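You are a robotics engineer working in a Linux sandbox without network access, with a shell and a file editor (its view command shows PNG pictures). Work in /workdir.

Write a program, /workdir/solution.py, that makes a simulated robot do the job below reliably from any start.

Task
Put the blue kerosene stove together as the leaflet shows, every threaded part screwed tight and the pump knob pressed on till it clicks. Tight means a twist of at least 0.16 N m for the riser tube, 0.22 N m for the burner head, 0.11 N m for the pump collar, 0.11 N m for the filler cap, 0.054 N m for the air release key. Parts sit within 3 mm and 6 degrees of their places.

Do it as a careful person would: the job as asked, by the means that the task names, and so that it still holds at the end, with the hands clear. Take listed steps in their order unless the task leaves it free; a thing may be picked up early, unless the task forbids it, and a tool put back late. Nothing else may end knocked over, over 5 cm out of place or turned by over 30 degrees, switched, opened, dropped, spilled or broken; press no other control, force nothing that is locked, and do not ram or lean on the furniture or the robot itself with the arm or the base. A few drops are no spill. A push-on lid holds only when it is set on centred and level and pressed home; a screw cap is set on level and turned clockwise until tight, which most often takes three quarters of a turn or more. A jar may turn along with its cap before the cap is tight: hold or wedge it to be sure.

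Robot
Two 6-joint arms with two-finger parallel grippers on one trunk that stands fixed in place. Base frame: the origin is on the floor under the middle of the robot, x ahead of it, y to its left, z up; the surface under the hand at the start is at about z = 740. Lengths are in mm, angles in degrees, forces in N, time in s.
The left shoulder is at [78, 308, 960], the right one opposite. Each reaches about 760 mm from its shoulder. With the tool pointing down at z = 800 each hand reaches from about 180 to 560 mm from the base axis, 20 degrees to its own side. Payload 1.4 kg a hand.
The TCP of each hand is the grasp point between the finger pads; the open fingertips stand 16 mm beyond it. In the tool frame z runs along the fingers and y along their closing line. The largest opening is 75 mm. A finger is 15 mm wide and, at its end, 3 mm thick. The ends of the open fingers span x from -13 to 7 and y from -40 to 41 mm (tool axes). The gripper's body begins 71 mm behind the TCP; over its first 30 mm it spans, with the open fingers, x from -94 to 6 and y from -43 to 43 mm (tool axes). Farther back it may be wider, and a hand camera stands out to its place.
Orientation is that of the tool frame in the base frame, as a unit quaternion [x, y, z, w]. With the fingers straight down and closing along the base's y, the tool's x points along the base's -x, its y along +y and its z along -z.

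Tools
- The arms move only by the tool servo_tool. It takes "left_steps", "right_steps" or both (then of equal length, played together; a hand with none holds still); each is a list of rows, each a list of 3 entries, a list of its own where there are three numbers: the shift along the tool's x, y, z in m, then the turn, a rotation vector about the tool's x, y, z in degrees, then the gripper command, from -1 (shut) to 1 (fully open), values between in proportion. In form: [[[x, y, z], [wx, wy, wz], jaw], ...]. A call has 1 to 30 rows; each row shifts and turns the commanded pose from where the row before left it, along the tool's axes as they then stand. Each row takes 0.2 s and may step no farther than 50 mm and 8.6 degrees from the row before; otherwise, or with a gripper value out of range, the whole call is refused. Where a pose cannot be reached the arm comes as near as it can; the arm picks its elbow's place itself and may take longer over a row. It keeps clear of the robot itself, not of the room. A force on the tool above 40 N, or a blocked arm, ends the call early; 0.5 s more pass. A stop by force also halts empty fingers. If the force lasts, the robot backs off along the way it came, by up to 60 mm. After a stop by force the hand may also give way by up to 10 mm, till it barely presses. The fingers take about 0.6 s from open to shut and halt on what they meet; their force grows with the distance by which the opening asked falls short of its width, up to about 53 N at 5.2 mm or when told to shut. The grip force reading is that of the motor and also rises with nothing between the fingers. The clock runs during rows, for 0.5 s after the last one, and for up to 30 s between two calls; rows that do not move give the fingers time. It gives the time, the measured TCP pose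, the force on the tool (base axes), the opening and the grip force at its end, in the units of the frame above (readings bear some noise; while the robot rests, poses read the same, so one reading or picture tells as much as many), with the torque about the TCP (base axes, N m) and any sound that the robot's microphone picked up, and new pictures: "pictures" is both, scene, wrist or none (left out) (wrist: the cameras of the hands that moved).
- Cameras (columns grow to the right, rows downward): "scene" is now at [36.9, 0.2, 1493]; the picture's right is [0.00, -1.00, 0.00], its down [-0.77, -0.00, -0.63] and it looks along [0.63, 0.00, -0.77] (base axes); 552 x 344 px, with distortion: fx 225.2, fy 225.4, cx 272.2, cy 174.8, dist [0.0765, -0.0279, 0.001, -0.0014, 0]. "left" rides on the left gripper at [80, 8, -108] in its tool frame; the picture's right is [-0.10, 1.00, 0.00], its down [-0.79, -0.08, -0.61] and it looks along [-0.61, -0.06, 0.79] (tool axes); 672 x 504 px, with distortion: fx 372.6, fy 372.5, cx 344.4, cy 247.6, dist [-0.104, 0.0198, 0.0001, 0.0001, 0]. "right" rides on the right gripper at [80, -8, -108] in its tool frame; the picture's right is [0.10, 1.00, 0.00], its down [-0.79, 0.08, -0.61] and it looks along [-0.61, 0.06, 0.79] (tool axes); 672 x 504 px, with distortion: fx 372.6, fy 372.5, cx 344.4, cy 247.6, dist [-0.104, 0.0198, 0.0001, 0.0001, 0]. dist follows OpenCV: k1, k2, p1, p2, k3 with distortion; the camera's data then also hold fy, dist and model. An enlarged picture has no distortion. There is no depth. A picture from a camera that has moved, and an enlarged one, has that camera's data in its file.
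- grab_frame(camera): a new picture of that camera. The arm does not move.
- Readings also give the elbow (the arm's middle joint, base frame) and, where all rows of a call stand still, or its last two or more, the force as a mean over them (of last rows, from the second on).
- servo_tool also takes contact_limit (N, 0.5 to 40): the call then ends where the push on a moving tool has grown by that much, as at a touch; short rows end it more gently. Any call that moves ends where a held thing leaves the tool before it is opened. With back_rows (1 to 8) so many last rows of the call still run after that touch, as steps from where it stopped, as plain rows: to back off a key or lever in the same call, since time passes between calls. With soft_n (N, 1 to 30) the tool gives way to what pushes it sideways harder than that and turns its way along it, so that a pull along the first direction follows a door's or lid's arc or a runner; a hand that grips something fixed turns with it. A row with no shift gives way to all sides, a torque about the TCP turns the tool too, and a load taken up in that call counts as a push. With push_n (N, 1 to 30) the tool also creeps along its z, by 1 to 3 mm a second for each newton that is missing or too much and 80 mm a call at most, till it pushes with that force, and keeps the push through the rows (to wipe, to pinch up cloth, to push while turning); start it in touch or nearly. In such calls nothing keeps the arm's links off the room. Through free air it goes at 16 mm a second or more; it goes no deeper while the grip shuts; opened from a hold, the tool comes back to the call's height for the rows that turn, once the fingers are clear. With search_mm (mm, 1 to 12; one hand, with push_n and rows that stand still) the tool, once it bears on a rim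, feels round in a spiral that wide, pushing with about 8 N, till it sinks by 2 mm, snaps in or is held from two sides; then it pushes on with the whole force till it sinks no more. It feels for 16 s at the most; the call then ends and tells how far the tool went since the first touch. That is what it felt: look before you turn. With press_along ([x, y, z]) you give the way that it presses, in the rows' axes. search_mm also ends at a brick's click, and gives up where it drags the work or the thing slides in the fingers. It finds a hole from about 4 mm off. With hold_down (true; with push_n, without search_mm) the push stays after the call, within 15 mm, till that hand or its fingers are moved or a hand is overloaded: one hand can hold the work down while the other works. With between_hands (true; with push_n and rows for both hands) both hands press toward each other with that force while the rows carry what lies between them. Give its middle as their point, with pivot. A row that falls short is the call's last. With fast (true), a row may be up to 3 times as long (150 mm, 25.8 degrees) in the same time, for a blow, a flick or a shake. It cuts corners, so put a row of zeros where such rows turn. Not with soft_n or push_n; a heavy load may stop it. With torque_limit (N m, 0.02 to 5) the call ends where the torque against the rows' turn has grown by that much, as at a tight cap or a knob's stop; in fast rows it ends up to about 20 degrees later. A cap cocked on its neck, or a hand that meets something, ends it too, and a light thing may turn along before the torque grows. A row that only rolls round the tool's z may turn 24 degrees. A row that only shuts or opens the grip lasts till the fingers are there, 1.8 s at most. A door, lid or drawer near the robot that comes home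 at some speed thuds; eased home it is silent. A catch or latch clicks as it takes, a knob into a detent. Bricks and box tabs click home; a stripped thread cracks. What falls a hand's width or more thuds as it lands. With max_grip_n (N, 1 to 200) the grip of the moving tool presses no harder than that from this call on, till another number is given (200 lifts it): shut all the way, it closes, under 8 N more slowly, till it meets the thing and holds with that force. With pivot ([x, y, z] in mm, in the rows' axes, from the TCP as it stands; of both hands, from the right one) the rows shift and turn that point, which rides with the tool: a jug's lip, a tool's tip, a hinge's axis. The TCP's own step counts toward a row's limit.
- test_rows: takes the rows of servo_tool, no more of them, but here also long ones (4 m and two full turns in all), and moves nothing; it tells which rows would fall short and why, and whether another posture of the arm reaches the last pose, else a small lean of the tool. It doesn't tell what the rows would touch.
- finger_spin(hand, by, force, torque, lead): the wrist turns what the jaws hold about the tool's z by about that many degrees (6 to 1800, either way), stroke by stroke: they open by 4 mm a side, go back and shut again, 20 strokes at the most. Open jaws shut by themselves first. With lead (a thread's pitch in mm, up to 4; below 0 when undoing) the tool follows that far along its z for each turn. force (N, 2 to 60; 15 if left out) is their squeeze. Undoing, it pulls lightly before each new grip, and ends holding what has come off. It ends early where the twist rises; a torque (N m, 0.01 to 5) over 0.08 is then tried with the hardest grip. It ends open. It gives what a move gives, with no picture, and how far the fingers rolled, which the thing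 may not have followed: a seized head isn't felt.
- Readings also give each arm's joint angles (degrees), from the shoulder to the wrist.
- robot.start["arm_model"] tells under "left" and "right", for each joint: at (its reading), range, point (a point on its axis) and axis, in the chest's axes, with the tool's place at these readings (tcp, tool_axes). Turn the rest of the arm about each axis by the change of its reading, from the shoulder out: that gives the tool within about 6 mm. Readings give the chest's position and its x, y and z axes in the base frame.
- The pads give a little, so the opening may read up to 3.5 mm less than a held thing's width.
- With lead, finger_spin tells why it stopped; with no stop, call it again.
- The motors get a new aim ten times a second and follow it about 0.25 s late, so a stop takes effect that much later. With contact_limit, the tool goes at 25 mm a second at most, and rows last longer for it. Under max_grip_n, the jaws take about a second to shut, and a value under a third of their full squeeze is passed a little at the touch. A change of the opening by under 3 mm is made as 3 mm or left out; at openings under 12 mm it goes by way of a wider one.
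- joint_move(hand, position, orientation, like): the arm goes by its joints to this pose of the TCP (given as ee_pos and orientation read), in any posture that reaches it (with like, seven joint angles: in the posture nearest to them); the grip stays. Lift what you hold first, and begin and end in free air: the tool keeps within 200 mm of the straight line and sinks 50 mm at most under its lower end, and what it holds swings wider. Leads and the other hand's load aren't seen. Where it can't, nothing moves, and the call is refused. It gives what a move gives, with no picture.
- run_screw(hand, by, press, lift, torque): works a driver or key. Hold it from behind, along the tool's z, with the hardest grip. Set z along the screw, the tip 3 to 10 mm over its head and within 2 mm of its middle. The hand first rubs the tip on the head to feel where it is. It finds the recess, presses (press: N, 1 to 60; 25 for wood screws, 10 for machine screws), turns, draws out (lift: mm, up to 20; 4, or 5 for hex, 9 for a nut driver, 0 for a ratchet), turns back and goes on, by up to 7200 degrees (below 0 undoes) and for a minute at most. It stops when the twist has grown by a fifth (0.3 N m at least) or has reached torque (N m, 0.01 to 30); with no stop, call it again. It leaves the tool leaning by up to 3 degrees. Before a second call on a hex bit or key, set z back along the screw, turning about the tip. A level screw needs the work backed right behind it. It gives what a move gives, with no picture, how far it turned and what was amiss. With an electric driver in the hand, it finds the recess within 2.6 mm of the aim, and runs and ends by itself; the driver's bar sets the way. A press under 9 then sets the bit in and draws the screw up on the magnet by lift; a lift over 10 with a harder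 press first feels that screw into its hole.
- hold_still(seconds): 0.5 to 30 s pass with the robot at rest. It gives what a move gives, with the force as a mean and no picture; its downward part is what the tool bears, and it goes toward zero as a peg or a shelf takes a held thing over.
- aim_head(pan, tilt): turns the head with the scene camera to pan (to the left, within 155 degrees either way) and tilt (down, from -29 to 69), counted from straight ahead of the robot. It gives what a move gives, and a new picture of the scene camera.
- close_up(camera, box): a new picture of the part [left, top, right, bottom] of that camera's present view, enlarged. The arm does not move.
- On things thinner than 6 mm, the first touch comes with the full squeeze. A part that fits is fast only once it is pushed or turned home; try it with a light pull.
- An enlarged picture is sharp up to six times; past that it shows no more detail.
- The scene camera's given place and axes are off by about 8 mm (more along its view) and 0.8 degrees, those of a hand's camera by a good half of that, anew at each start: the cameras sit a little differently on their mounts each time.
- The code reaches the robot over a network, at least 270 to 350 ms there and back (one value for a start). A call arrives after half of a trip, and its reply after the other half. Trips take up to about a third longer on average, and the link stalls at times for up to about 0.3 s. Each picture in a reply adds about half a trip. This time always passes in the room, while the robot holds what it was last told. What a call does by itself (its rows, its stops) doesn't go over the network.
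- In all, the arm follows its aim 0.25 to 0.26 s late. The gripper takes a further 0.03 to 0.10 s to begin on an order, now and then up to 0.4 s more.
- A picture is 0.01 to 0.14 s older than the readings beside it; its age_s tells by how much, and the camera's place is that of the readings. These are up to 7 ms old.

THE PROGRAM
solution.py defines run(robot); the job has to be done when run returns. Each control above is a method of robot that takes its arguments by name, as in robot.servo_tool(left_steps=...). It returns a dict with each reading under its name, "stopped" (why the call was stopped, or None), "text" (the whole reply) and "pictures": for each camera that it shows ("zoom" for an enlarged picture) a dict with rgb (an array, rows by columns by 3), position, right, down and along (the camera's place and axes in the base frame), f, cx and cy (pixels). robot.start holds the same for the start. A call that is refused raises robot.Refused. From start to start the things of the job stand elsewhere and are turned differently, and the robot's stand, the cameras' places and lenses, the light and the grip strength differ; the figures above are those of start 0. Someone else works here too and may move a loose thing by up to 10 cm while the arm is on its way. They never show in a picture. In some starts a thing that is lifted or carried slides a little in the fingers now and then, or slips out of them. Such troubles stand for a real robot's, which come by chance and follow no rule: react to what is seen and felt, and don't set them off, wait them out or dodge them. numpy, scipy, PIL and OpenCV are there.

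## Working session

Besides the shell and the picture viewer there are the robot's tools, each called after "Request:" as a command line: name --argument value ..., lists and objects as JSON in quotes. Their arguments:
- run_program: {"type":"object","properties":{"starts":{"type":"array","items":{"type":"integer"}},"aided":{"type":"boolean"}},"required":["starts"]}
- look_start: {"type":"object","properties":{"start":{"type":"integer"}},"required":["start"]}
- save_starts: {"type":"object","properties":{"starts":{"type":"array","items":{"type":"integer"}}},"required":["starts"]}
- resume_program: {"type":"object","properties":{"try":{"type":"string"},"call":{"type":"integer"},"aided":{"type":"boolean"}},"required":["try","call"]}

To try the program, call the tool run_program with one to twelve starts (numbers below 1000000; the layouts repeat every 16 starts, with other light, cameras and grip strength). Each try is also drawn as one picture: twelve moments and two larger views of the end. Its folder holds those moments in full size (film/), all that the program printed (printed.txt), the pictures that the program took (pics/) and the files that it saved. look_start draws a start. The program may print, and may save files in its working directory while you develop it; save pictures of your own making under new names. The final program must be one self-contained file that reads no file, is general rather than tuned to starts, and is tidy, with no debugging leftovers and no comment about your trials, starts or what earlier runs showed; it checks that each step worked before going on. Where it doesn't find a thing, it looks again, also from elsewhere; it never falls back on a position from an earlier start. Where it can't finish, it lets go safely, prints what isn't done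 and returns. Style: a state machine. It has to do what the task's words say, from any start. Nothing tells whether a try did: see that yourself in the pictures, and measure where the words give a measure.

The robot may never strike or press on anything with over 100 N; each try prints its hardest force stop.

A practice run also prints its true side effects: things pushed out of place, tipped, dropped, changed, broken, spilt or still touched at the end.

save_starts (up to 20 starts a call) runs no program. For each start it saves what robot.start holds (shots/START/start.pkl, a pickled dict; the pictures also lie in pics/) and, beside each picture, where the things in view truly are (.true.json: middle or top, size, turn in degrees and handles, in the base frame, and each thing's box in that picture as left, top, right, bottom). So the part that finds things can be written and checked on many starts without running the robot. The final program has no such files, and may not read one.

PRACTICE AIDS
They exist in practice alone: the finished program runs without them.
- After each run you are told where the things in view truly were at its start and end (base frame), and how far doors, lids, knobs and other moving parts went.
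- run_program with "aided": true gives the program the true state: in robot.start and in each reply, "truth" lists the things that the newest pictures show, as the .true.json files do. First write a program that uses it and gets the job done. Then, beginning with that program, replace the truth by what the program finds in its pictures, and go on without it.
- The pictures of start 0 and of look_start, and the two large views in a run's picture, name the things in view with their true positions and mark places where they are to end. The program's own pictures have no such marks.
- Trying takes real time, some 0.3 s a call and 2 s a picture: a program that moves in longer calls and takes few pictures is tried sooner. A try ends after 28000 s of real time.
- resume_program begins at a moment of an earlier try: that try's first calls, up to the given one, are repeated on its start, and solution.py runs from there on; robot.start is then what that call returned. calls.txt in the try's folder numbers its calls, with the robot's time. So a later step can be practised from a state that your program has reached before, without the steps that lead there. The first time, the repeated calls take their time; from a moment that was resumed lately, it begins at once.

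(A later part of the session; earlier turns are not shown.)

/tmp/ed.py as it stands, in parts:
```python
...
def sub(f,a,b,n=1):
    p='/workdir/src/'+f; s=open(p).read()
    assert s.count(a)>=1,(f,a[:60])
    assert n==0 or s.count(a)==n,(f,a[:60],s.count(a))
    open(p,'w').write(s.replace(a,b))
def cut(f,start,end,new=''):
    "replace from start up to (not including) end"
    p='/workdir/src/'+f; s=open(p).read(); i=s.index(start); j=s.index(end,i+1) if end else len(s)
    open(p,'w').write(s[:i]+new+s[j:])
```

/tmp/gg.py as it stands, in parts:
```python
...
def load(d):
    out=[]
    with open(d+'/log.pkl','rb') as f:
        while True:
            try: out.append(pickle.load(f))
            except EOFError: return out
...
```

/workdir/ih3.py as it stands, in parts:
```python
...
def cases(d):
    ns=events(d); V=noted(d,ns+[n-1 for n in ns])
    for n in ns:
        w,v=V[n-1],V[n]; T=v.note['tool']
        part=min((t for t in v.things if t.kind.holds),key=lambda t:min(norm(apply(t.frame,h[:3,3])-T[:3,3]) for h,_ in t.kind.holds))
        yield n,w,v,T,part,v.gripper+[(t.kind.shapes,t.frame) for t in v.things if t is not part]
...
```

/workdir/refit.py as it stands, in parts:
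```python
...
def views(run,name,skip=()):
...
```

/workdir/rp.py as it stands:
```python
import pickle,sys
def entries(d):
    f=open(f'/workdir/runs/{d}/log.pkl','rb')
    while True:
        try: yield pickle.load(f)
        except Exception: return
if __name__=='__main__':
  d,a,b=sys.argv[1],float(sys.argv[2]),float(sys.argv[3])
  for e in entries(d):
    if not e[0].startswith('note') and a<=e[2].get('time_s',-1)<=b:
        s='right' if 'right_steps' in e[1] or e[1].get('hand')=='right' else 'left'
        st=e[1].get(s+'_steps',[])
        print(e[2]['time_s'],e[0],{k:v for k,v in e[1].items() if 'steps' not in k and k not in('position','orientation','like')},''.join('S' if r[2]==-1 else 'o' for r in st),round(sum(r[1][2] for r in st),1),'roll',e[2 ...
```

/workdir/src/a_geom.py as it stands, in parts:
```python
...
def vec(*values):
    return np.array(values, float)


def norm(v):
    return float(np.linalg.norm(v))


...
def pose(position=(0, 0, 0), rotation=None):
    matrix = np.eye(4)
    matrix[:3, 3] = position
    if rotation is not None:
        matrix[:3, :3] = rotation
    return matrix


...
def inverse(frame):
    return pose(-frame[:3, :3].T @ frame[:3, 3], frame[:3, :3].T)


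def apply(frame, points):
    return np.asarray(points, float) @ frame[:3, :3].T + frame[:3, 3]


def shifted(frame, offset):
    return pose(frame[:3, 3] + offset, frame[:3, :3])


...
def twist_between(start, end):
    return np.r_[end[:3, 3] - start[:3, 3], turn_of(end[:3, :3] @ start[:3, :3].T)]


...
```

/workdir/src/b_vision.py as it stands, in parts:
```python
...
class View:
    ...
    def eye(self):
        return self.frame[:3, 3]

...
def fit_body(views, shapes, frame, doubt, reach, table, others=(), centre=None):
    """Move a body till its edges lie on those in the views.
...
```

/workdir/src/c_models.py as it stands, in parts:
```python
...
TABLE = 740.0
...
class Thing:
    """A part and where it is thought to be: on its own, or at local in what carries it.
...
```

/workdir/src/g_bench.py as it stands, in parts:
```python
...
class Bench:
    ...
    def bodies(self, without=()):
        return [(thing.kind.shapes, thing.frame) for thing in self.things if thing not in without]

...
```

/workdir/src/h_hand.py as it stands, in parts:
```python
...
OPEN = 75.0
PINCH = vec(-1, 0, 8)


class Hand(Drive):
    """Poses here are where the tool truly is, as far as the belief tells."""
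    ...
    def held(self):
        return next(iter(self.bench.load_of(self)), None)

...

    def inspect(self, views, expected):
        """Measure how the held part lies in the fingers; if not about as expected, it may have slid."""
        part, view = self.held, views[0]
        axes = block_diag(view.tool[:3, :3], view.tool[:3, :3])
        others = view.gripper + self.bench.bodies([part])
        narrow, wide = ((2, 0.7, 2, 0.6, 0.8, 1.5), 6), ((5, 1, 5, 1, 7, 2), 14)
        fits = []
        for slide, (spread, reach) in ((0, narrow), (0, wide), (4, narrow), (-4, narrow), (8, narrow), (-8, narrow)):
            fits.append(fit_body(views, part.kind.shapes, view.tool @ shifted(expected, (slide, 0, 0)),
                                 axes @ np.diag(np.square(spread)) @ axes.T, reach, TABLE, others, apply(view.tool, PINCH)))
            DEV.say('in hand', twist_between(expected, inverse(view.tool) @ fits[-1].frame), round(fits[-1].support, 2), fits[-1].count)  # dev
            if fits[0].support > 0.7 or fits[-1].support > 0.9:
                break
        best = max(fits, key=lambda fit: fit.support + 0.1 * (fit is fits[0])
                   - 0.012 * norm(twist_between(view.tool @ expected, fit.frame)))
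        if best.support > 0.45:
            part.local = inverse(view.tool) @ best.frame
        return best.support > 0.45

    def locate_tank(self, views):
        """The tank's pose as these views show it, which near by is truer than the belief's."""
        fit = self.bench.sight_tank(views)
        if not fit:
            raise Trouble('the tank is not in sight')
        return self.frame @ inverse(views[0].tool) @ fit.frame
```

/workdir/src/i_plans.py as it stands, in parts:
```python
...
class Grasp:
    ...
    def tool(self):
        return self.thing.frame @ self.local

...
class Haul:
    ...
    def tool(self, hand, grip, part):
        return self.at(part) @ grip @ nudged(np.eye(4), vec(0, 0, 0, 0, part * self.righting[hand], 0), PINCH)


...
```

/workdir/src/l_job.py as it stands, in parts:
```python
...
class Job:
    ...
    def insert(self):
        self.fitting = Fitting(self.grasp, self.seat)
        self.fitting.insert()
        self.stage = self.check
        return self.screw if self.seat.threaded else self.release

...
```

```bash
cd /workdir && cat src/l_job.py
```

```text
from k_fitting import *


# ---------------------------------------------------------------------------
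# The job, as a state machine: each state does one step and returns the next state
# ---------------------------------------------------------------------------

SEATS = [Seat(RISER, pose(29.6 * UP), 9, 10, 2.5, turns=1440, squeeze=22),
         Seat(CUP, pose(75.2 * UP), 11.7, 10, 3.2),
         Seat(HEAD, pose(78 * UP), 9, 10, 3.2, turns=1455, squeeze=15),
         Seat(INNER_CAP, pose(111.5 * UP), 12.3, 6, 4.5),
         Seat(OUTER_CAP, pose(111.5 * UP), 6.8, 4, 4.5, peg=True, clear=18),
         *(Seat(LEG, SOCKETS[index] @ pose(-33.8 * UP), 33.8, 9, 4.5, peg=True, drop=22) for index in (2, 0, 1)),
         Seat(RING, pose(153.4 * UP), 10.5, 0, 0),
         Seat(FILLER_CAP, pose(NECK - 12 * UP), 12, 5, 5, turns=1080, squeeze=23),
         Seat(KEY, pose(NECK + 4.8 * UP), 7.2, 7, 2.5, turns=1080, squeeze=14),
         Seat(PLUNGER, pose(BARREL - 62 * UP), 62, 8, 4.5, peg=True, drop=25),
         Seat(COLLAR, pose(BARREL - 11 * UP), 11, 6, 3, turns=1080, squeeze=23, clear=49),
         Seat(KNOB, pose(BARREL + 29 * UP), 9, 10, 2.5)]
LOOKOUTS = [vec(x, y, TABLE) for y in (-460, -260, -60, 60, 260, 460) for x in (330, 580)]
MOST_STATES, MOST_SETBACKS, MOST_MOVES, MOST_HAULS = 400, 8, 12, 4


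class Job:
    """Stage is the state to come back to after a setback or a side task."""

    def __init__(self, robot):
        self.robot, self.bench = robot, Bench(robot)
        self.left, self.right = self.hands = [Hand(robot, side, self.bench) for side in SIDES]
        self.seats = list(SEATS)
        self.stage = self.survey
        self.haul = self.grasp = self.fitting = None
        self.setbacks = self.hauls = 0
        self.drawbacks, self.moves, self.laid_out, self.fitted = {}, Counter(), [], []

    def run(self):
        state = self.stage
        for _ in range(MOST_STATES):
            DEV.say('STATE', state.__name__)  # dev
            try:
                state = state()
            except (Trouble, self.robot.Refused, np.linalg.LinAlgError) as trouble:
                print(f'Setback: {trouble}')
                DEV.say('SETBACK', repr(trouble)[:200])  # dev
                self.setbacks += 1
                state = self.recover if self.setbacks <= MOST_SETBACKS else None
            if state is None:
                return

    # Helpers

    @property
    def seat(self):
        return self.seats[0]

    def begin(self, stage):
        self.stage, self.setbacks = stage, 0
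        return stage

    def parts_for(self, seat):
        return [part for part in self.bench.parts if part.kind.upright is seat.kind and part.known and part not in self.fitted]

    def fitter_of(self, part):
        return self.left if part.kind.upright in (RING, LEG) else self.right

    def use(self, hand):
        """Get the other hand out of this one's way."""
        for other in self.hands:
            if other is not hand:
                other.park()
        return hand

    def look_round(self, hand, views):
        """Look at the tank from several places; returns how often it showed."""
        point, count = self.bench.tank.middle, 0
        for view in views:
            if self.use(hand).visit(point, *view):
                view = hand.look()
                count += bool(self.bench.sight_tank([view]))
                if self.hauls:
                    self.bench.refresh(view)
        return count

    def scan(self, points):
        """Look at these places on the table with the hands' cameras, for as long as parts are missing."""
        for point in points:
            hand = nearest_first(self.hands, point)[0]
            if self.bench.missing and self.use(hand).visit(point, 330):
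                self.bench.discover([hand.look()], self.bench.missing)

    def pick(self, grasp):
        """Take a part, after a setback a little higher or lower; False if it has moved and the plan is void."""
        self.grasp, self.fitting = grasp, None
        self.use(grasp.hand)
        if not sight_before_grasp(grasp):
            return False
        take(grasp, pose((0, 3, 0, -3)[self.setbacks % 4] * (not grasp.thing.kind.angle) * UP))
        return True

    def relay(self, part, taker, keep_off=NO_POSTS):
        """Take a step toward having a loose part upright and within the taker's easy reach; False if there is none."""
        self.moves[part] += 1
        if self.moves[part] > MOST_MOVES:
            return False
        plan = turning_plan(self.hands, part, keep_off) or relay_plan(self.hands, part, taker, keep_off)
        if plan and self.pick(plan[0]):
            put_down(*plan)
        return bool(plan)

    def bring_near(self, part):
        """Take a step toward having a loose part handy, raking it in if it is too far off; False if there is none."""
        taker, hand = self.fitter_of(part), nearest_first(self.hands, part.place)[0]
        if part.carrier or self.moves[part] > MOST_MOVES or is_handy(taker, part):
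            return False
        if self.relay(part, taker):
            return True
        stroke = norm((part.place - hand.base)[:2]) > 470 and rake_plan(hand, part)
        if stroke:
            rake(self.use(hand), stroke)
            part.lose()
        return bool(stroke)

    def can_work_at(self, seat):
        """Whether the tank stands so that a hand can reach this seat with its part."""
        if seat.kind in LONG_KINDS:
            return any(grasp_for_seat(self.hands, part, seat) for part in self.parts_for(seat))
        part = Thing(seat.kind, np.eye(4))
        ways = (Grasp(self.fitter_of(part), part, *seat.kind.holds[0], pitch) for pitch in seat.pitches)
        return any(seatings(grasp.hand, part, seat, grasp.grip, grasp.width) for grasp in ways)

    def in_place(self, frame):
        miss = frame[:3, 3] - self.seat.local[:3, 3]
        return norm(miss[:2]) < 3 and miss[2] < (8 if self.seat.kind is LEG else 3) and lean_of(frame) < 6

    # States that get things ready

    def survey(self):
        """Find the things on the table with the head's camera."""
        for hand in self.hands:
            hand.jump(hand.parking)
        for aim in HEAD_AIMS:
            if not self.bench.rack or self.bench.missing:
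                self.bench.survey(aim, self.bench.load_of(None))
        if not self.bench.rack:
            raise Trouble('the tank or the rack is not in sight')
        return self.begin(self.calibrate)

    def calibrate(self):
        """Learn where each hand's fingers and camera truly are."""
        before = self.bench.tank.frame
        for hand in self.hands:
            for across in (300, 380, 220):
                self.use(hand).travel(pose((330, hand.sign * across, 985), tool_axes(0)), 50)
                if hand.find_fingers(hand.look()):
                    break
            if not self.look_round(hand, ((330, 0), (300, -hand.sign * 50))):
                raise Trouble(f'the tank does not show to the {hand.side} hand')
        self.bench.realign(before)
        if self.use(self.left).visit(apply(self.bench.rack.frame, 40 * UP), 330):
            sight_rack(self.bench, self.left.look())
        hardest = next(seat for seat in SEATS if seat.kind is LEG)
        self.drawbacks = {place: drawback(place, self.left, hardest) for place in WORK_PLACES}
        DEV.say('drawbacks', list(self.drawbacks.values()))  # dev
        return self.begin(self.clear_way)

    def clear_way(self):
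        """Plan the tank's way to where both hands can work on it, and take away what stands there."""
        plan = haul_plan(self.bench, *self.hands, self.drawbacks)
        if not plan:
            self.look_round(self.left, ((300, 40), (300, -40)))
            raise Trouble('there is no way to bring the tank within reach')
        self.haul, in_way = plan
        DEV.say('haul', self.haul.place, self.haul.bow, [part.kind.name for part in in_way])  # dev
        for part in sorted(in_way, key=lambda part: norm(part.place - self.right.base)):
            if any(self.relay(part, taker, self.haul.swept) for taker in (self.fitter_of(part), self.left)):
                return self.resume
        return self.move_tank

    def move_tank(self):
        grip_tank(self.bench, self.haul)
        self.hauls += 1
        drag_tank(self.bench, self.haul)
        release_tank(*self.hands)
        for hand in self.hands[::-1]:
            self.look_round(hand, ((270, -80), (250, 0, 0, 10), (270, 80)))
        DEV.say('tank', self.bench.tank.place, yaw_of(self.bench.tank.frame), DEV.truth('tank'), [self.can_work_at(seat) for seat in self.seats])  # dev
        if all(map(self.can_work_at, self.seats)) or self.hauls >= MOST_HAULS:
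            return self.begin(self.lay_out)
        if norm((self.bench.tank.place - self.haul.at(1)[:3, 3])[:2]) < 10:
            self.drawbacks[self.haul.place] += 100
        return self.clear_way

    def lay_out(self):
        """While the stove is low, bring near the parts that no hand could take straight to their seats."""
        for seat in self.seats:
            for part in self.parts_for(seat):
                if part.carrier is None and part.kind is not RING and part not in self.laid_out:
                    if not grasp_for_seat(self.hands, part, seat) and self.bring_near(part):
                        return self.resume
                    self.laid_out.append(part)
        return self.begin(self.fetch)

    # States that fit one part

    def fetch(self):
        """Pick up the next part, or first get it to where and how it can be picked up."""
        if not self.seats:
            return None
        DEV.say('=====', self.seat.kind.name)  # dev
        parts = self.parts_for(self.seat)
        if not parts:
            return self.search
        for part in parts:
            grasp = grasp_for_seat(self.hands, part, self.seat)
            if grasp:
                return self.insert if self.pick(grasp) else self.fetch
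        part = next((part for part in parts if not part.carrier), parts[0])
        plan = raising_plan(self.hands, part, self.seat)
        if plan and self.pick(plan[0]):
            stand_up(*plan)
            return self.insert
        if plan or self.bring_near(part):
            return self.resume
        raise Trouble(f'the {part.kind.name} is out of reach')

    def insert(self):
        self.fitting = Fitting(self.grasp, self.seat)
        self.fitting.insert()
        self.stage = self.check
        return self.screw if self.seat.threaded else self.release

    def screw(self):
        self.fitting.screw()
        return self.release

    def release(self):
        self.stage = self.check
        self.fitting.release()
        return self.check

    def check(self):
        """See that the part sits in its place. The plunger's bright rod does not show well; it was felt into the barrel."""
        hand, part, seen = self.fitting.hand, self.fitting.part, None
        if part.kind is PLUNGER:
            return self.tick_off
        for view in (None, (230, -50, 0, 15), (230, 50, 0, 15)):
            if view is None or hand.visit(part.middle, *view):
                found = seen_on_stove(hand, part)
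                seen = seen if found is None else found
                if found is not None and self.in_place(found):
                    break
        if seen is None:
            part.lose()
            self.stage = self.fetch
            raise Trouble(f'the {part.kind.name} is not on the stove')
        if self.in_place(seen) and self.fitting.secure:
            return self.tick_off
        part.local = seen
        return self.take_again

    def tick_off(self):
        self.fitted.append(self.fitting.part)
        self.seats.pop(0)
        return self.begin(self.fetch)

    def take_again(self):
        """Grip a part that is on the stove but not home, to screw it on or to set it in anew."""
        hand, part, seat = self.fitting.hand, self.fitting.part, self.seat
        self.setbacks += 1
        self.grasp = grasp_for_seat([hand], part, seat)
        if not self.grasp or self.setbacks > MOST_SETBACKS:
            return None
        miss = part.local[:3, 3] - seat.local[:3, 3]
        engaged = seat.threaded and miss[2] < seat.entry - 2.5 and norm(miss[:2]) < 3.5
        hand.travel(self.grasp.before(self.grasp.back), self.grasp.jaw)
        error = hand.locate_tank([hand.look()]) @ inverse(self.bench.tank.frame)
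        frame = error @ part.frame
        self.stage = self.check
        take(self.grasp, error, lift=not engaged)
        if not engaged:
            self.stage = self.fetch
            return self.insert
        self.fitting = Fitting(self.grasp, seat, frame, self.fitting.turned)
        return self.screw

    # States that deal with setbacks

    def recover(self):
        """Get the hands into a known state, and work out what has become of the part that was held."""
        for hand in self.hands:
            if hand.held and self.fitting:
                firm = has_hold(hand, self.grasp.width)
                if firm and (self.seat.kind in LONG_KINDS or self.setbacks % 2):
                    return self.insert
                if not firm and self.fitting.over_seat:
                    return self.release
            self.empty(hand)
        return self.resume

    def empty(self, hand):
        """Put down what the hand still holds. A part that slips out just above its hole in the rack drops back in."""
        part, grasp, rack = hand.held, self.grasp, self.bench.rack
        if part and hand.width > 2:
            set_aside(grasp)
        elif part and grasp.carrier is rack and norm((part.frame - rack.frame @ grasp.origin)[:2, 3]) < 12:
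            part.local, part.carrier, part.fallen = grasp.origin, rack, True
        elif part:
            part.lose()
        if hand.jaw == 0:
            hand.let_go(hand.width + 22)
            withdraw(hand)
        hand.send(hand.rows([hand.order]), max_grip_n=200)

    def resume(self):
        """Take up the stage again, once it is known where and how each part lies that has fallen."""
        fallen = [part for part in self.bench.load_of(None) if part.fallen]
        if not fallen:
            return self.stage
        return self.examine if all(part.known for part in fallen) else self.search

    def search(self):
        """Look for missing parts: where they were last, then with the head's camera, then all over with the hands'."""
        bench, missing = self.bench, self.bench.missing
        self.scan([part.place for part in missing if part.fallen])
        for aim in HEAD_AIMS[:3]:
            if bench.missing:
                for hand in self.hands:
                    hand.park()
                bench.survey(aim, bench.missing)
        self.scan(LOOKOUTS)
        if bench.missing == missing:
            self.setbacks += 2
            for part in missing:
                part.fallen = True
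            raise Trouble('nowhere in sight: ' + ', '.join(part.kind.name for part in missing))
        return self.resume

    def examine(self):
        """Look closely at a part that has fallen, to see how it rests."""
        part = next(part for part in self.bench.loose if part.fallen)
        hand = self.use(nearest_first(self.hands, part.place)[0])
        if not any(hand.visit(part.middle, max(distance, 3 * part.kind.reach), (0, 50, -50)[self.setbacks % 3])
                   for distance in (190, 260, 330)):
            part.fallen = False
        elif part in self.bench.refresh(hand.look(), part):
            self.bench.recognise(hand.look(part.middle, np.clip(70 / part.kind.reach, 1, 2.5)), part)
        else:
            part.lose()
            raise Trouble(f'the {part.kind.name} is not where it seemed to be')
        return self.resume

    def finish(self):
        """Leave the hands empty and clear of the work, and tell what is not done."""
        for hand in self.hands:
            try:
                self.empty(hand)
                hand.park()
            except (Trouble, self.robot.Refused) as trouble:
                print(f'The {hand.side} hand could not be parked: {trouble}')
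        if self.seats:
            print('Not done: ' + ', '.join(seat.kind.name for seat in self.seats))
        else:
            print('The stove is put together.')


def run(robot):
    robot = DEV.begin(robot)  # dev
    job = Job(robot)
    DEV.hook('job', job)  # dev
    job.run()
    job.finish()
```

```bash
cd /workdir && cat ih3.py ih4.py ed.py mock.py; ls /tmp/ih_*.pkl | wc -l
```

```text
"dense multi-start on the first in-hand pictures of each grasp -> /tmp/ih_N.pkl"
import sys,re; from dv2 import *
from rp import entries
def events(d):
    fresh=False; out=[]
    for l in open(f'/workdir/runs/{d}/dev.txt'):
        m=re.match(r'(\d+)s c(\d+) p(\d+) (.*)',l)
        if not m: continue
        if m[4].startswith('shut'): fresh=True
        elif m[4].startswith('in hand') and fresh: out.append(int(m[3])); fresh=False
    return out
def cases(d):
    ns=events(d); V=noted(d,ns+[n-1 for n in ns])
    for n in ns:
        w,v=V[n-1],V[n]; T=v.note['tool']
        part=min((t for t in v.things if t.kind.holds),key=lambda t:min(norm(apply(t.frame,h[:3,3])-T[:3,3]) for h,_ in t.kind.holds))
        yield n,w,v,T,part,v.gripper+[(t.kind.shapes,t.frame) for t in v.things if t is not part]
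if __name__=='__main__':
  out=[]
  for d in sorted(glob.glob('runs/022_*'))[int(sys.argv[1])::2]:
    d=d[5:]
    if not glob.glob(f'runs/{d}/dev.txt'): continue
    try:
      for n,w,v,T,part,oth in cases(d):
        ax=block_diag(T[:3,:3],T[:3,:3]); ex=inverse(T)@part.frame; R={}
        def go(x,z,sp,re):
            f=fit_body([w,v],part.kind.shapes,T@shifted(ex,(x,0,z)),ax@np.diag(vec(*sp)**2)@ax.T,re,TABLE,oth,apply(T,PINCH))
            return twist_between(ex@pose(apply(inverse(ex),PINCH)),inverse(T)@f.frame@pose(apply(inverse(ex),PINCH))),f.support,f.clarity,f.evidence
        R[0,0]=go(0,0,(2,.7,2,.6,.8,1.5),6); R['w']=go(0,0,(5,1,5,1,7,2),14)
        if R[0,0][1]<.93:
            for x,z in product((-8,-4,0,4,8),(-8,-4,0,4,8)):
                if x or z: R[x,z]=go(x,z,(2,.7,2,.6,.8,1.5),6)
        out.append((d[-3:],n,part.kind.name,R))
    except Exception as e: print(d,repr(e))
  pickle.dump(out,open(f'/tmp/ih_{sys.argv[1]}.pkl','wb'))
import pickle,numpy as np
from devtap import fmt
D=pickle.load(open('/tmp/ih_0.pkl','rb'))+pickle.load(open('/tmp/ih_1.pkl','rb'))
for s,n,k,R in sorted(D,key=lambda d:(d[2],d[0])):
    b=max(R,key=lambda q:R[q][2]); r=R[b]; z=R[0,0]
    dist=lambda a:np.linalg.norm((a[0]-r[0])[[0,2]])
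    if dist(z)<1: continue
    good=[q for q in R if dist(R[q])<1]
    print(s,n,k[-8:],'0:',fmt(z[0][[0,2,4]]),f'{z[1]:.2f} {z[2]:.2f}','best',fmt(r[0][[0,2,4]]),f'{r[1]:.2f} {r[2]:.2f}',' '.join(f'{q[0]},{q[1]}' if q!='w' else 'w' for q in good))
print(len(D))
import re,sys
def sub(f,a,b,n=1):
    p='/workdir/src/'+f; s=open(p).read()
    assert s.count(a)>=1,(f,a[:60])
    assert n==0 or s.count(a)==n,(f,a[:60],s.count(a))
    open(p,'w').write(s.replace(a,b))
def cut(f,start,end,new=''):
    "replace from start up to (not including) end"
    p='/workdir/src/'+f; s=open(p).read(); i=s.index(start); j=s.index(end,i+1) if end else len(s)
    open(p,'w').write(s[:i]+new+s[j:])
"kinematic stand-in for the robot with drawn pictures, to catch slips of the pen before a real run"
import sys,os,pickle,json,glob,runpy,time; sys.path[:0]=['/workdir','/workdir/src']
from l_job import *
class Refused(Exception): pass
COL=np.array([(40,45,55),(110,84,60),(45,75,125),(125,98,42),(130,128,120),(150,150,150),(40,38,36),(170,50,42),(50,50,48),(12,12,12),(70,50,40)],np.float32)
class Mock:
    Refused=Refused
    def __init__(s,n):
        s.start=pickle.load(open(f'/workdir/shots/{n%16}/start.pkl','rb')); s.t=0; s.pics=0; tr={}
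        for f in glob.glob(f'/workdir/shots/{n%16}/pics/*.true.json'): tr.update({t['name']:t for t in json.load(open(f))['things']})
        t=tr['stove tank']; s.tank=Thing(TANK,standing([*(vec(*t['centre'])-68.3*toward(t['yaw']))[:2],t['yaw']]))
        t=tr['stove leg rack']; rk=flat_pose(vec(*t['centre'][:2],740)-12.4*toward(t['yaw']+90),t['yaw'])
        s.things=[s.tank,Thing(RACK,rk),Thing(PLUNGER,rk@RACK_PLUNGER)]+[Thing(LEG,rk@l) for l in RACK_LEGS]
        for k in LOOSE_KINDS:
            t=tr.get(k.name,dict(centre=(450,-420),yaw=0)); s.things.append(Thing(k,flat_pose((*t['centre'][:2],740),t['yaw'])))
        s.r={k:v for k,v in s.start.items() if k!='pictures'}; s.T={h:read_pose(s.start,h) for h in SIDES}
        s.mount={h:inverse(s.T[h])@View(s.start['pictures'][h]).told for h in SIDES}; s.held={h:None for h in SIDES}; s.head=(0,50.7); s.spin=0
    def step(s,h,jaw):
        T=s.T[h]; w=37.5*(jaw+1)
        if s.held[h] and w>s.held[h][2]:
            t=s.held[h][0]; s.held[h]=None
            if t.place[2]<743: t.set(standing([*t.place[:2],yaw_of(t.frame)]))
            for seat in SEATS:
                F=s.tank.frame@seat.local
                if seat.kind is t.kind and norm(F[:3,3]-t.place)<14: t.set(flat_pose(F[:3,3],yaw_of(t.frame)))
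        if not s.held[h] and w<1:
            P=apply(T,(0,0,8)); c=[(norm(apply(t.frame,f[:3,3])-P),t,wd) for t in s.things for f,wd in t.kind.holds]
            c+=[(norm(apply(s.tank.frame,p)-P),s.tank,w_) for p,w_ in ((SOCKETS[1][:3,3]-12*UP,17.5),(BARREL-7*UP,23))]
            d,t,wd=min(c,key=lambda x:x[0])
            if d<(30 if t is s.tank else 9): s.held[h]=(t,inverse(T)@t.frame,wd)
        if s.held[h]:
            t,g,w=s.held[h]; w-=1.5
            if t is not s.tank or h=='left': t.set(T@g)
        s.r[h+'_grip_width']=w
    def servo_tool(s,fast=False,**k):
        n=0; s.r.pop('heard',None); s.grip=k.get('max_grip_n',getattr(s,'grip',200)); s.cam=getattr(s,'cam',False)
        for h,sg in SIDES.items():
            if len(k.get(h+'_steps',[]))>30: raise Refused('long')
            for sh,w,j in k.get(h+'_steps',[]):
                m=3 if fast else 1
                if norm(sh)>.05*m or norm(w)>8.6*m or abs(j)>1: raise Refused(str((sh,w,j)))
                s.C=getattr(s,'C',dict(s.T)); s.C[h]=s.C[h]@pose(np.array(sh)*1000,turn(w)); n=len(k[h+'_steps'])
                B=vec(59.9,300*sg-.1,960.1); q=joints_for(B,s.T[h],True); o=joints_for(B,s.C[h],True)-vec(0,0,-.5,.3,0,0)
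                if s.held[h] and s.held[h][0] is s.tank: q=o
                else: q=np.clip(q,o-USUAL_FRICTION,o+USUAL_FRICTION)
                t=s.held[h] and s.held[h][0]
                if t and t is not s.tank and j==-1:
                    seat=min((x for x in SEATS if x.kind is t.kind),key=lambda x:norm((s.tank.frame@x.local)[:3,3]-t.place)); F=s.tank.frame@seat.local
                    if norm((F[:3,3]-t.place)[:2])<15:
                        foot=apply(tool_at(B,q),s.held[h][1][:3,3]); floor=F[2,3]+(seat.entry-4.2 if seat.threaded else 0)
                        if t.kind is KNOB and foot[2]<floor-20: s.r['heard']='click'
                        if foot[2]<floor: q=joints_for(B,shifted(tool_at(B,q),(floor-foot[2])*UP),True)
                        d=(F[:3,3]-foot)*(1,1,0)
                        if foot[2]<F[2,3]+(37 if t.kind is COLLAR else seat.entry)-1 and norm(d)>2.5: q=joints_for(B,shifted(tool_at(B,q),d-2.5*unit(d)),True)
                        t.spin=getattr(t,'spin',0)+max(q[5]-joints_for(B,s.T[h],True)[5],0)
                        if t.spin>(700 if t.kind is RISER else seat.turns) and seat.threaded: q[5]=min(q[5],max(joints_for(B,s.T[h],True)[5],o[5]-(3.5 if s.grip<100 else 6))); s.cam=t.kind is KEY
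                s.T[h]=tool_at(B,q); s.step(h,j)
                if s.cam and j==-1: s.r[h+'_grip_width']=9
                if j>-1: s.cam=False
            q=joints_for(vec(59.9,300*sg-.1,960.1),s.T[h],True)*[-sg,1,1,1,sg,-sg]+[0,0,0,0,90,0]
            s.r[h+'_joint angles']=list(np.insert(q,2,0)); s.r[h+'_ee_pos']=list(s.T[h][:3,3]); s.r[h+'_orientation']=list(Rotation.from_matrix(s.T[h][:3,:3]).as_quat())
        s.t+=.85+.2*n; assert s.t<2500; s.r['time_s']=round(s.t,1); s.r["left_wrist_force"]=s.r["right_wrist_force"]=[0,0,0]; s.r["stopped"]=None; s.r['text']=''; return dict(s.r)
    def finger_spin(s,**k): return s.servo_tool()
    def test_rows(s,**k): return {"text":"","pictures":{}}
    def joint_move(s,hand,position,orientation,like=None):
        s.C=getattr(s,'C',dict(s.T)); s.C[hand]=s.T[hand]=pose(position,Rotation.from_quat(orientation).as_matrix()); return s.servo_tool()
    def picture(s,camera,box=None):
        s.t+=.5; s.pics+=1; p=dict(s.start['pictures'][camera])
        F=s.T[camera]@s.mount[camera] if camera in SIDES else pose(p['position'],turn([0,0,s.head[0]])@turn([0,s.head[1],0])@np.array([[0,0,1],[-1,0,0],[0,-1,0]]))
        p.update(position=F[:3,3],right=F[:3,0],down=F[:3,1],along=F[:3,2]); H,W=p['rgb'].shape[:2]
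        if box:
            m=W/(box[2]-box[0]); p.update(f=p['f']*m,fy=p['f']*m,cx=(p['cx']-box[0])*m,cy=(p['cy']-box[1])*m,dist=[0]*5)
        v=View(p); rays=v.rays(np.stack(np.meshgrid(np.arange(W),np.arange(H)),-1))
        d,m=cast([(t.kind.shapes,t.frame) for t in s.things]+([(gripper_shapes(s.r[camera+'_grip_width']),s.T[camera])] if camera in SIDES else []),v.eye,rays,TABLE)
        P=(rays*np.minimum(d,3000)[:,None]).reshape(H,W,3); n=unit(np.cross(np.gradient(P,axis=0),np.gradient(P,axis=1)))
        p['rgb']=np.clip(COL[m].reshape(H,W,3)*(0.8+0.3*n@unit(vec(-.3,.4,1)))[...,None],0,255).astype(np.uint8); return p
    def aim_head(s,pan,tilt): s.head=pan,tilt; return dict(s.r,pictures={'scene':s.picture('scene')})
    def grab_frame(s,camera): return {'pictures':{camera:s.picture(camera)}}
    def close_up(s,camera,box): return {'pictures':{'zoom':s.picture(camera,box)}}
for n in map(int,sys.argv[1:]):
    d=f'/workdir/runs/mock_start{n}'; os.system(f'rm -rf {d}'); os.makedirs(d); os.chdir(d); m=Mock(n); t=time.process_time()
    runpy.run_path('/workdir/solution.py')['run'](m); sys.stdout=sys.__stdout__; print(n,'sim',round(m.t),'pics',m.pics,'cpu',round(time.process_time()-t))
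2
```

```bash
cd /workdir && cat tp.py dv2.py devtap.py devlog.py xp2.py xp3.py build.py
```

```text
import sys; sys.path[:0]=['/workdir','/workdir/src']
from i_plans import *
import pickle,json,glob,time
KINDS={k.name:k for k in list(globals().values()) if isinstance(k,Kind)}
class R: pass
def world(n):
    r=R(); r.start=pickle.load(open(f'/workdir/shots/{n}/start.pkl','rb'))
    tr={}
    for f in glob.glob(f'/workdir/shots/{n}/pics/*.true.json'):
        for t in json.load(open(f))['things']: tr[t['name']]=t
    b=Bench(r); L=Hand(r,'left',b); Rr=Hand(r,'right',b)
    t=tr['stove tank']; b.tank=Tank(b.belief,standing([*(vec(*t['centre'])-68.3*toward(t['yaw']))[:2],t['yaw']]))
    t=tr['stove leg rack']; b.rack=Thing(RACK,flat_pose(vec(*t['centre'][:2],740)-12.4*toward(t['yaw']+90),t['yaw']))
    b.legs=[Thing(LEG,l,b.rack) for l in RACK_LEGS]; b.parts[PLUNGER]=Thing(PLUNGER,RACK_PLUNGER,b.rack)
    for k in LOOSE_KINDS:
        if k.name in tr: t=tr[k.name]; b.parts[k]=Thing(k,flat_pose((*t['centre'][:2],740),t['yaw']))
    return b,L,Rr
if __name__=='__main__':
  for n in range(16):
    b,L,Rr=world(n); t=time.time(); p=haul_plan(b,L,Rr)
    if not p: print(n,'NONE',b.tank.place,b.rack.place); continue
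    h,way=p; e=h.at(1)
    print(n,len(b.parts),b.tank.place[:2],e[:2,3],round(yaw_of(e)),h.bow,round(h.gap_to(b.rack)),[p.kind.name[-6:] for p in way],[(round(yaw_of(g@pose(rotation=TOOL_DOWN))),round(180-lean_of(g))) for g in h.grips.values()],round(time.time()-t,1))
from dv import *
from k_fitting import *
import pickle,glob
KINDS={k.name:k for k in list(globals().values()) if isinstance(k,Kind)}
def loadd(d):
    out=[]
    with open(glob.glob(f'/workdir/runs/{d}')[0]+'/log.pkl','rb') as f:
        while True:
            try: out.append(pickle.load(f))
            except EOFError: return out
def noted(d,only=None):
    "views with the notes that follow them, by picture number"
    out={}; last=None; state=None
    for n,k,r in loadd(d):
        if 'truth' in r: state=r
        for c,p in r.get('pictures',{}).items(): last=p
        if n=='note:view' and (only is None or last['n'] in only):
            v=View(rgb(last)); v.frame=k['frame']; v.note=k; v.state=state; v.n=last['n']
            v.gripper=[(gripper_shapes(k['width']),k['tool'])] if k.get('tool') is not None else []
            v.things=[Thing(KINDS[a],b) for a,b in k['things']]; out[last['n']]=v
    return out
def overlay(v,things=None,s=1.0,crop=None,grip=True):
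    things=v.things if things is None else things
    Es=[Edges(v,t.kind.shapes,t.frame,v.gripper+[(o.kind.shapes,o.frame) for o in things if o is not t],TABLE,4) for t in things]
    if grip and v.gripper: Es.append(Edges(v,finger_shapes(v.note['width']),v.note['tool'],[(o.kind.shapes,o.frame) for o in things],TABLE,4))
    return draw(v,Es,s,crop=crop)
def side(ims,name='a',cols=None):
    cols=cols or len(ims); H=max(i.shape[0] for i in ims); W=max(i.shape[1] for i in ims)
    ims=[cv2.copyMakeBorder(i,0,H-i.shape[0],0,W-i.shape[1],0) for i in ims]; ims+=[ims[0]*0]*(-len(ims)%cols)
    cv2.imwrite(f'/workdir/v/{name}.png',np.vstack([np.hstack(ims[i:i+cols]) for i in range(0,len(ims),cols)]))
"development taps; every use in src ends with '# dev'"
import os, numpy as np
np.set_printoptions(precision=1,suppress=True,linewidth=200)
def fmt(a):
    if isinstance(a,np.ndarray): return '['+' '.join(fmt(x) for x in a)+']'
    if isinstance(a,(float,np.floating)): return (f'{a:.2f}' if abs(a)<1 else f'{a:.1f}').replace('0.','.',1 if abs(a)<1 else 0)
    if isinstance(a,(list,tuple)): return '('+' '.join(fmt(x) for x in a)+')'
    return str(a)
class Dev:
    robot=None; f=None; start=0
    def begin(s,robot):
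        from devlog import Log
        s.robot=Log(robot); s.robot.say=s.say; s.f=open('dev.txt','w'); s.start=int(os.getcwd().split('start')[-1].split('_')[0]); return s.robot
    def say(s,*a):
        if s.f: s.f.write(f"{s.robot.last.get('time_s',0):.0f}s c{s.robot.calls} p{s.robot._n} "+' '.join(fmt(x) for x in a)+'\n'); s.f.flush()
        else: print(*(fmt(x) for x in a))
    hooks={}
    def hook(s,name,*a):
        if name in s.hooks: s.hooks[name](*a)
    def option(s,name,f,v): return s.hooks[name](f,v) if name in s.hooks else v
    def view(s,v,bench,hand=None):
        if s.robot: s.robot.note('view',frame=v.frame,tool=hand and v.tool,width=hand and hand.width,side=hand and hand.side,things=[(t.kind.name,t.frame) for t in bench.things])
    def truth(s,name,near=None):
        "true (x, y, foot z, top z, yaw, tilt) in the true tank's frame"
        T={}
        for t in s.robot.last.get('truth',()): T.setdefault(t['name'],[]).append(t)
        s.tank=T.get('stove tank',[getattr(s,'tank',None)])[0]
        L=T.get({'leg':'stove leg','tank':'stove tank'}.get(name,name))
        if not L or not s.tank: return '-'
        a=np.radians(s.tank['yaw']); R=np.array([[np.cos(a),np.sin(a)],[-np.sin(a),np.cos(a)]])
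        if name=='tank': return 'T',np.array(s.tank['centre'][:2])-68.3*R[0],s.tank['yaw'],s.tank['tilt']
        L=[('T',R@(np.array(t['centre'][:2])-s.tank['centre'][:2])+[68.3,0],t['foot_top_z'][0]-740,t['foot_top_z'][1]-740,(t['yaw']-s.tank['yaw']+180)%360-180,t['tilt']) for t in L]
        return L if near is None else min(L,key=lambda t:np.linalg.norm(t[1]-near))
DEV=Dev()
import pickle, os, cv2, time
import re
KNOWN=re.compile(r'(text|time_s|(left|right)(_ee_pos|_orientation|_wrist_|_grip_|_joint angles|_elbow|_mean force| joints allow)|chest |head pan|truth|arm_model|pictures|real|taken|stops so far|[0-9.]+ times;)')
class Cut(BaseException): pass
class Log:
    say=None; limit=1200
    """wraps robot; appends (name,args,reply without rgb) to log.pkl; own copies of the pictures in p/"""
    def __init__(s,robot):
        s._r=robot; s.start=robot.start; s.Refused=robot.Refused; s._f=open('log.pkl','ab'); s._n=0; s.calls=0; s.last=dict(robot.start)
        os.makedirs('p',exist_ok=True); s._rec('start',{},robot.start)
    def _rec(s,name,k,r):
        d={a:b for a,b in r.items() if a!='pictures'}; d['pictures']={}
        for c,p in (r.get('pictures') or {}).items():
            s._n+=1; p['n']=s._n
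            p['file']=os.path.abspath(f'p/{s._n:03d}_{k.get("camera",c)[0]}{"z" if c=="zoom" else ""}.png')
            cv2.imwrite(p['file'],p['rgb'][:,:,::-1],[cv2.IMWRITE_PNG_COMPRESSION,1])
            d['pictures'][c]={a:b for a,b in p.items() if a!='rgb'}
        d['call']=s.calls
        pickle.dump((name,k,d),s._f); s._f.flush()
    def note(s,tag,**k):
        pickle.dump(('note:'+tag,k,{'call':s.calls}),s._f); s._f.flush()
    def __getattr__(s,name):
        f=getattr(s._r,name)
        def g(**k):
            s.calls+=1
            if s.last.get('time_s',0)>s.limit or s.calls>1500: raise Cut()
            t=time.time(); r=f(**k); r['real']=time.time()-t; s._rec(name,k,r); s.last.update({a:b for a,b in r.items() if a in('time_s','truth')})
            odd={a:b for a,b in r.items() if not KNOWN.match(a) and b is not None}
            if odd and s.say: s.say('REPLY',name,odd)
            return r
        return g
def rundir(run):
    import glob
    return glob.glob(f'/workdir/runs/{int(run):03d}_*')[0]
def load(run):
    import glob, json
    d=rundir(run); out=[]
    with open(d+'/log.pkl','rb') as f:
        while True:
            try: e=pickle.load(f)
            except EOFError: break
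            for c,p in e[2].get('pictures',{}).items():
                if 'file' not in p:
                    for j in glob.glob(f'{d}/pics/*_{c}.json'):
                        m=json.load(open(j))
                        if m['position']==list(p['position']) and m['cx']==p['cx'] and m['cy']==p['cy']: p['file']=j[:-4]+'png'
            out.append(e)
    return out
def rgb(p):
    if 'rgb' not in p: p['rgb']=cv2.imread(p['file'])[:,:,::-1].copy()
    return p
import traceback, devlog, os
PLAN={ # start: (groups, wreck kinds)
 320:('B',''),324:('BF',''),330:('B','riser'),
 322:('LF',''),328:('LF','key'),323:('LP',''),
 327:('FP','filler'),329:('FP','key'),321:('FP','key'),
 331:('P','collar'),325:('FP',''),333:('LP',''),
 0:('BL','riser'),4:('F','key'),3:('F','key')}
SUB=dict(B=SEATS[:5],L=SEATS[5:9],F=SEATS[9:11],P=SEATS[11:])
def wreck(f):
    hand=f.hand
    if not f.seat.threaded or not any(w in f.name for w in PLAN[DEV.start][1].split()): return
    if f.seat.kind is KEY:
        t=DEV.truth(KEY.name,NECK[:2]); hand.let_go(40)
        at=wrap(yaw_of(f.goal)-yaw_of(f.bench.tank.frame)-t[4]-f.sweep[0]-80,180)+f.sweep[0]+80 if t!='-' else 0
        hand.follow([hand.joints_for(f.tool(f.offset[2],a)) for a in np.linspace(f.angle,at,10)[1:]],fast=True)
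    hand.shut(max_grip_n=200); r0=hand.joints[5]; T=.1
    for n in range(14):
        o=hand.order.copy(); o[5]=hand.joints[5]+hand.sag[5]+hand.friction[5]+T/.1745+.3
        hand.send(hand.rows([o,o])); tw=(hand.order-hand.joints-hand.sag-hand.friction)[5]*.1745
        DEV.say(f' WRECK {tw:.2f} rolled {hand.joints[5]-r0:.1f} w {hand.width}',DEV.truth(f.name,f.seat.local[:2,3])[2:],DEV.truth('tank')[2:3])
        if tw>1.2 or 'crack' in hand.sounds: break
        T=max(tw,0)*1.25+.1
def verdict(f,v):
    t=DEV.truth(f.name,f.seat.local[:2,3])
    ok=t!='-' and norm(t[1]-f.seat.local[:2,3])<2.5 and t[2]<f.seat.local[2,3]+f.seat.entry-1.2
    DEV.say(' VERDICT',f.name,bool(v),'truly',bool(ok))
def run(robot):
    global MOST_SETBACKS,SEARCH_PATTERN
    devlog.Log.limit=850 if 'mock' not in os.getcwd() else 2400; robot=DEV.begin(robot); job=Job(robot)
    DEV.hooks.update(wreck=wreck,verdict=verdict,press_on=lambda f,v:DEV.start in (327,331))
    MOST_SETBACKS=2; SEARCH_PATTERN=SEARCH_PATTERN[:7]; groups=[SUB[g] for g in PLAN[DEV.start][0]]
    job.seats=[s for g in groups for s in g]
    for _ in range(4):
        try:
            try: job.run()
            except Exception: DEV.say(traceback.format_exc())
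            job.finish()
        except devlog.Cut: DEV.say('CUT'); break
        except Exception: DEV.say(traceback.format_exc())
        if not job.seats or job.stage not in (job.fetch,job.check): break
        bad=next(g for g in groups if job.seat in g); DEV.say('SKIP',job.seat.kind.name)
        job.seats=[s for s in job.seats if s not in bad]; job.setbacks=0; job.stage=job.fetch
import traceback, devlog, os
GROUPS=[SEATS[:5],SEATS[5:9],SEATS[9:11],SEATS[11:]]
def verdict(f,v):
    t=DEV.truth(f.name,f.seat.local[:2,3])
    ok=t!='-' and norm(t[1]-f.seat.local[:2,3])<2.5 and t[2]<f.seat.local[2,3]+f.seat.entry-1.2
    DEV.say(' VERDICT',f.name,bool(v),'truly',bool(ok))
def run(robot):
    devlog.Log.limit=2500 if 'mock' not in os.getcwd() else 4000; robot=DEV.begin(robot); job=Job(robot)
    DEV.hooks.update(verdict=verdict)
    for _ in range(4):
        try:
            try: job.run()
            except Exception: DEV.say(traceback.format_exc())
            job.finish()
        except devlog.Cut: DEV.say('CUT'); break
        except Exception: DEV.say(traceback.format_exc())
        if not job.seats or job.stage not in (job.fetch,job.check): break
        bad=next(g for g in GROUPS if job.seat in g); DEV.say('SKIP',job.seat.kind.name)
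        job.seats=[s for s in job.seats if s not in bad]; job.setbacks=job.relays=0; job.stage=job.fetch
"python3 build.py [final] : src/*.py -> solution.py"
import sys,glob,re
final='final' in sys.argv
out=[] if final else ["import sys; sys.path.insert(0,'/workdir')\n"]
for f in sorted(glob.glob('/workdir/src/*.py')):
    L=[l for l in open(f) if not re.match(r'from [a-z]_\w+ import \*',l) and not(final and l.rstrip().endswith('# dev'))]
    out.append(''.join(L).strip('\n')+'\n\n\n')
if len(sys.argv)>1 and not final: out.append(open(sys.argv[1]).read())
s=re.sub(r'\n{4,}','\n\n\n',''.join(out)).rstrip()+'\n'
s=re.sub(r'\n\n\n(    def |    @)',r'\n\n\1',s)
open('/workdir/solution.py','w').write(s); compile(s,'solution.py','exec'); print(s.count('\n'),'lines')
```

```bash
cd /workdir && cat > /tmp/e1.py <<'EOF'
import sys; sys.path.insert(0,'/workdir')
from ed import *
cut('h_hand.py','    def inspect(self','    def locate_tank','''    def inspect(self, views, expected):
        """Measure how the held part lies in the fingers; it may have slid, and a large one may have tipped."""
        part, view = self.held, views[0]
        axes = block_diag(view.tool[:3, :3], view.tool[:3, :3])
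        others = view.gripper + self.bench.bodies([part])
        starts = [(slide, (2, 0.7, 2, 0.6, 0.8, 1.5), 6) for slide in SLIDES]
        if part.kind.reach > 45:
            starts.insert(1, (SLIDES[0], (5, 1, 5, 1, 7, 2), 14))
        fits = []
        for slide, spread, reach in starts:
            fits.append(fit_body(views, part.kind.shapes, view.tool @ shifted(expected, slide),
                                 axes @ np.diag(np.square(spread)) @ axes.T, reach, TABLE, others, apply(view.tool, PINCH)))
            DEV.say('in hand', twist_between(expected, inverse(view.tool) @ fits[-1].frame), fits[-1].support, fits[-1].clarity, fits[-1].count)  # dev
            if fits[-1].support > 0.9:
                break
        best = max(fits, key=lambda fit: fit.clarity + 0.03 * (fit is fits[0])
                   - 0.004 * norm(twist_between(view.tool @ expected, fit.frame)))
        if best.support > 0.45:
            part.local = inverse(view.tool) @ best.frame
        return best.support > 0.45

''')
sub('h_hand.py','PINCH = vec(-1, 0, 8)\n','PINCH = vec(-1, 0, 8)\nSLIDES = [vec(x, 0, z) for x, z in ((0, 0), (2, -8), (0, -4), (2, 6), (6, 0), (-6, 0))]\n')
EOF
python3 /tmp/e1.py && sed -i 's/KINDS={k.name:k for k in list(globals().values()) if isinstance(k,Kind)}/KINDS={k.name:k for k in list(globals().values()) if isinstance(k,Kind) and not k.angle}/' dv2.py tp.py && cat > ih5.py <<'EOF'
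import sys,re; from dv2 import *
from ih3 import cases
import time, devtap
devtap.DEV.say=lambda *a:None
D={(s,n):R for s,n,k,R in pickle.load(open('/tmp/ih_0.pkl','rb'))+pickle.load(open('/tmp/ih_1.pkl','rb'))}
class H: pass
for d in sorted(glob.glob('runs/022_*'))[int(sys.argv[1])::2]:
    d=d[5:]
    if not glob.glob(f'runs/{d}/dev.txt'): continue
    try:
      for n,w,v,T,part,oth in cases(d):
        R=D.get((d[-3:],n))
        if not R: continue
        h=H(); h.held=Thing(part.kind,np.eye(4)); h.bench=H(); h.bench.bodies=lambda x:oth[1:]; w.tool=T; w.gripper=v.gripper
        ex=inverse(T)@part.frame; t=time.process_time()
        ok=Hand.inspect(h,[w,v],ex); t=time.process_time()-t
        P=pose(apply(inverse(ex),PINCH)); tw=twist_between(ex@P,h.held.local@P)
        b=max(R.values(),key=lambda r:r[2])
        if norm((tw-b[0])[[0,2]])>0.8 or not ok: print(d[-3:],n,part.kind.name,ok,devtap.fmt(tw),devtap.fmt(b[0]),round(b[2],2),round(R[0,0][2],2),round(t,1))
    except Exception as e: print(d,repr(e))
EOF
(python3 ih5.py 0 > /tmp/o0 &  python3 ih5.py 1 > /tmp/o1; wait); cat /tmp/o0 /tmp/o1
```

```text
400 65 leg True [5.5 1.0 -5.3 -.30 -1.8 .84] [7.1 1.2 -7.2 -.23 -2.3 1.1] 0.78 0.77 0.2
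402 60 outer burner cap True [2.2 -.12 -1.5 -.29 -1.5 -.08] [3.1 -.26 -2.0 -.72 -4.8 -.35] 0.69 0.63 0.1
404 50 outer burner cap True [-.44 .01 -1.7 -.11 -1.1 .01] [.98 .03 -2.3 -.04 -6.6 .14] 0.62 0.61 0.1
404 65 leg True [4.7 .09 -2.1 .12 -1.2 -.14] [6.2 .16 -3.0 .15 -1.8 .13] 0.76 0.75 0.1
404 85 pump plunger True [-2.2 -.23 -.42 .11 -.26 -.29] [-3.3 .02 .85 .23 .48 -.51] 0.56 0.55 0.1
407 58 outer burner cap True [1.7 -.02 -2.8 .03 -1.9 .04] [2.4 -.07 -3.3 -.13 -5.1 -.15] 0.7 0.66 0.2
411 67 leg True [3.4 1.0 -3.2 -.15 -1.0 -.18] [5.4 1.3 -4.4 -.03 -1.8 .24] 0.74 0.73 0.1
413 81 leg True [4.8 .71 -5.1 .25 -1.7 .37] [6.5 .85 -7.1 .30 -2.2 .64] 0.75 0.75 0.1
409 231 leg True [1.4 .34 3.2 .84 -.70 -.51] [.55 .06 4.4 .78 -.52 -.34] 0.57 0.56 0.8
```

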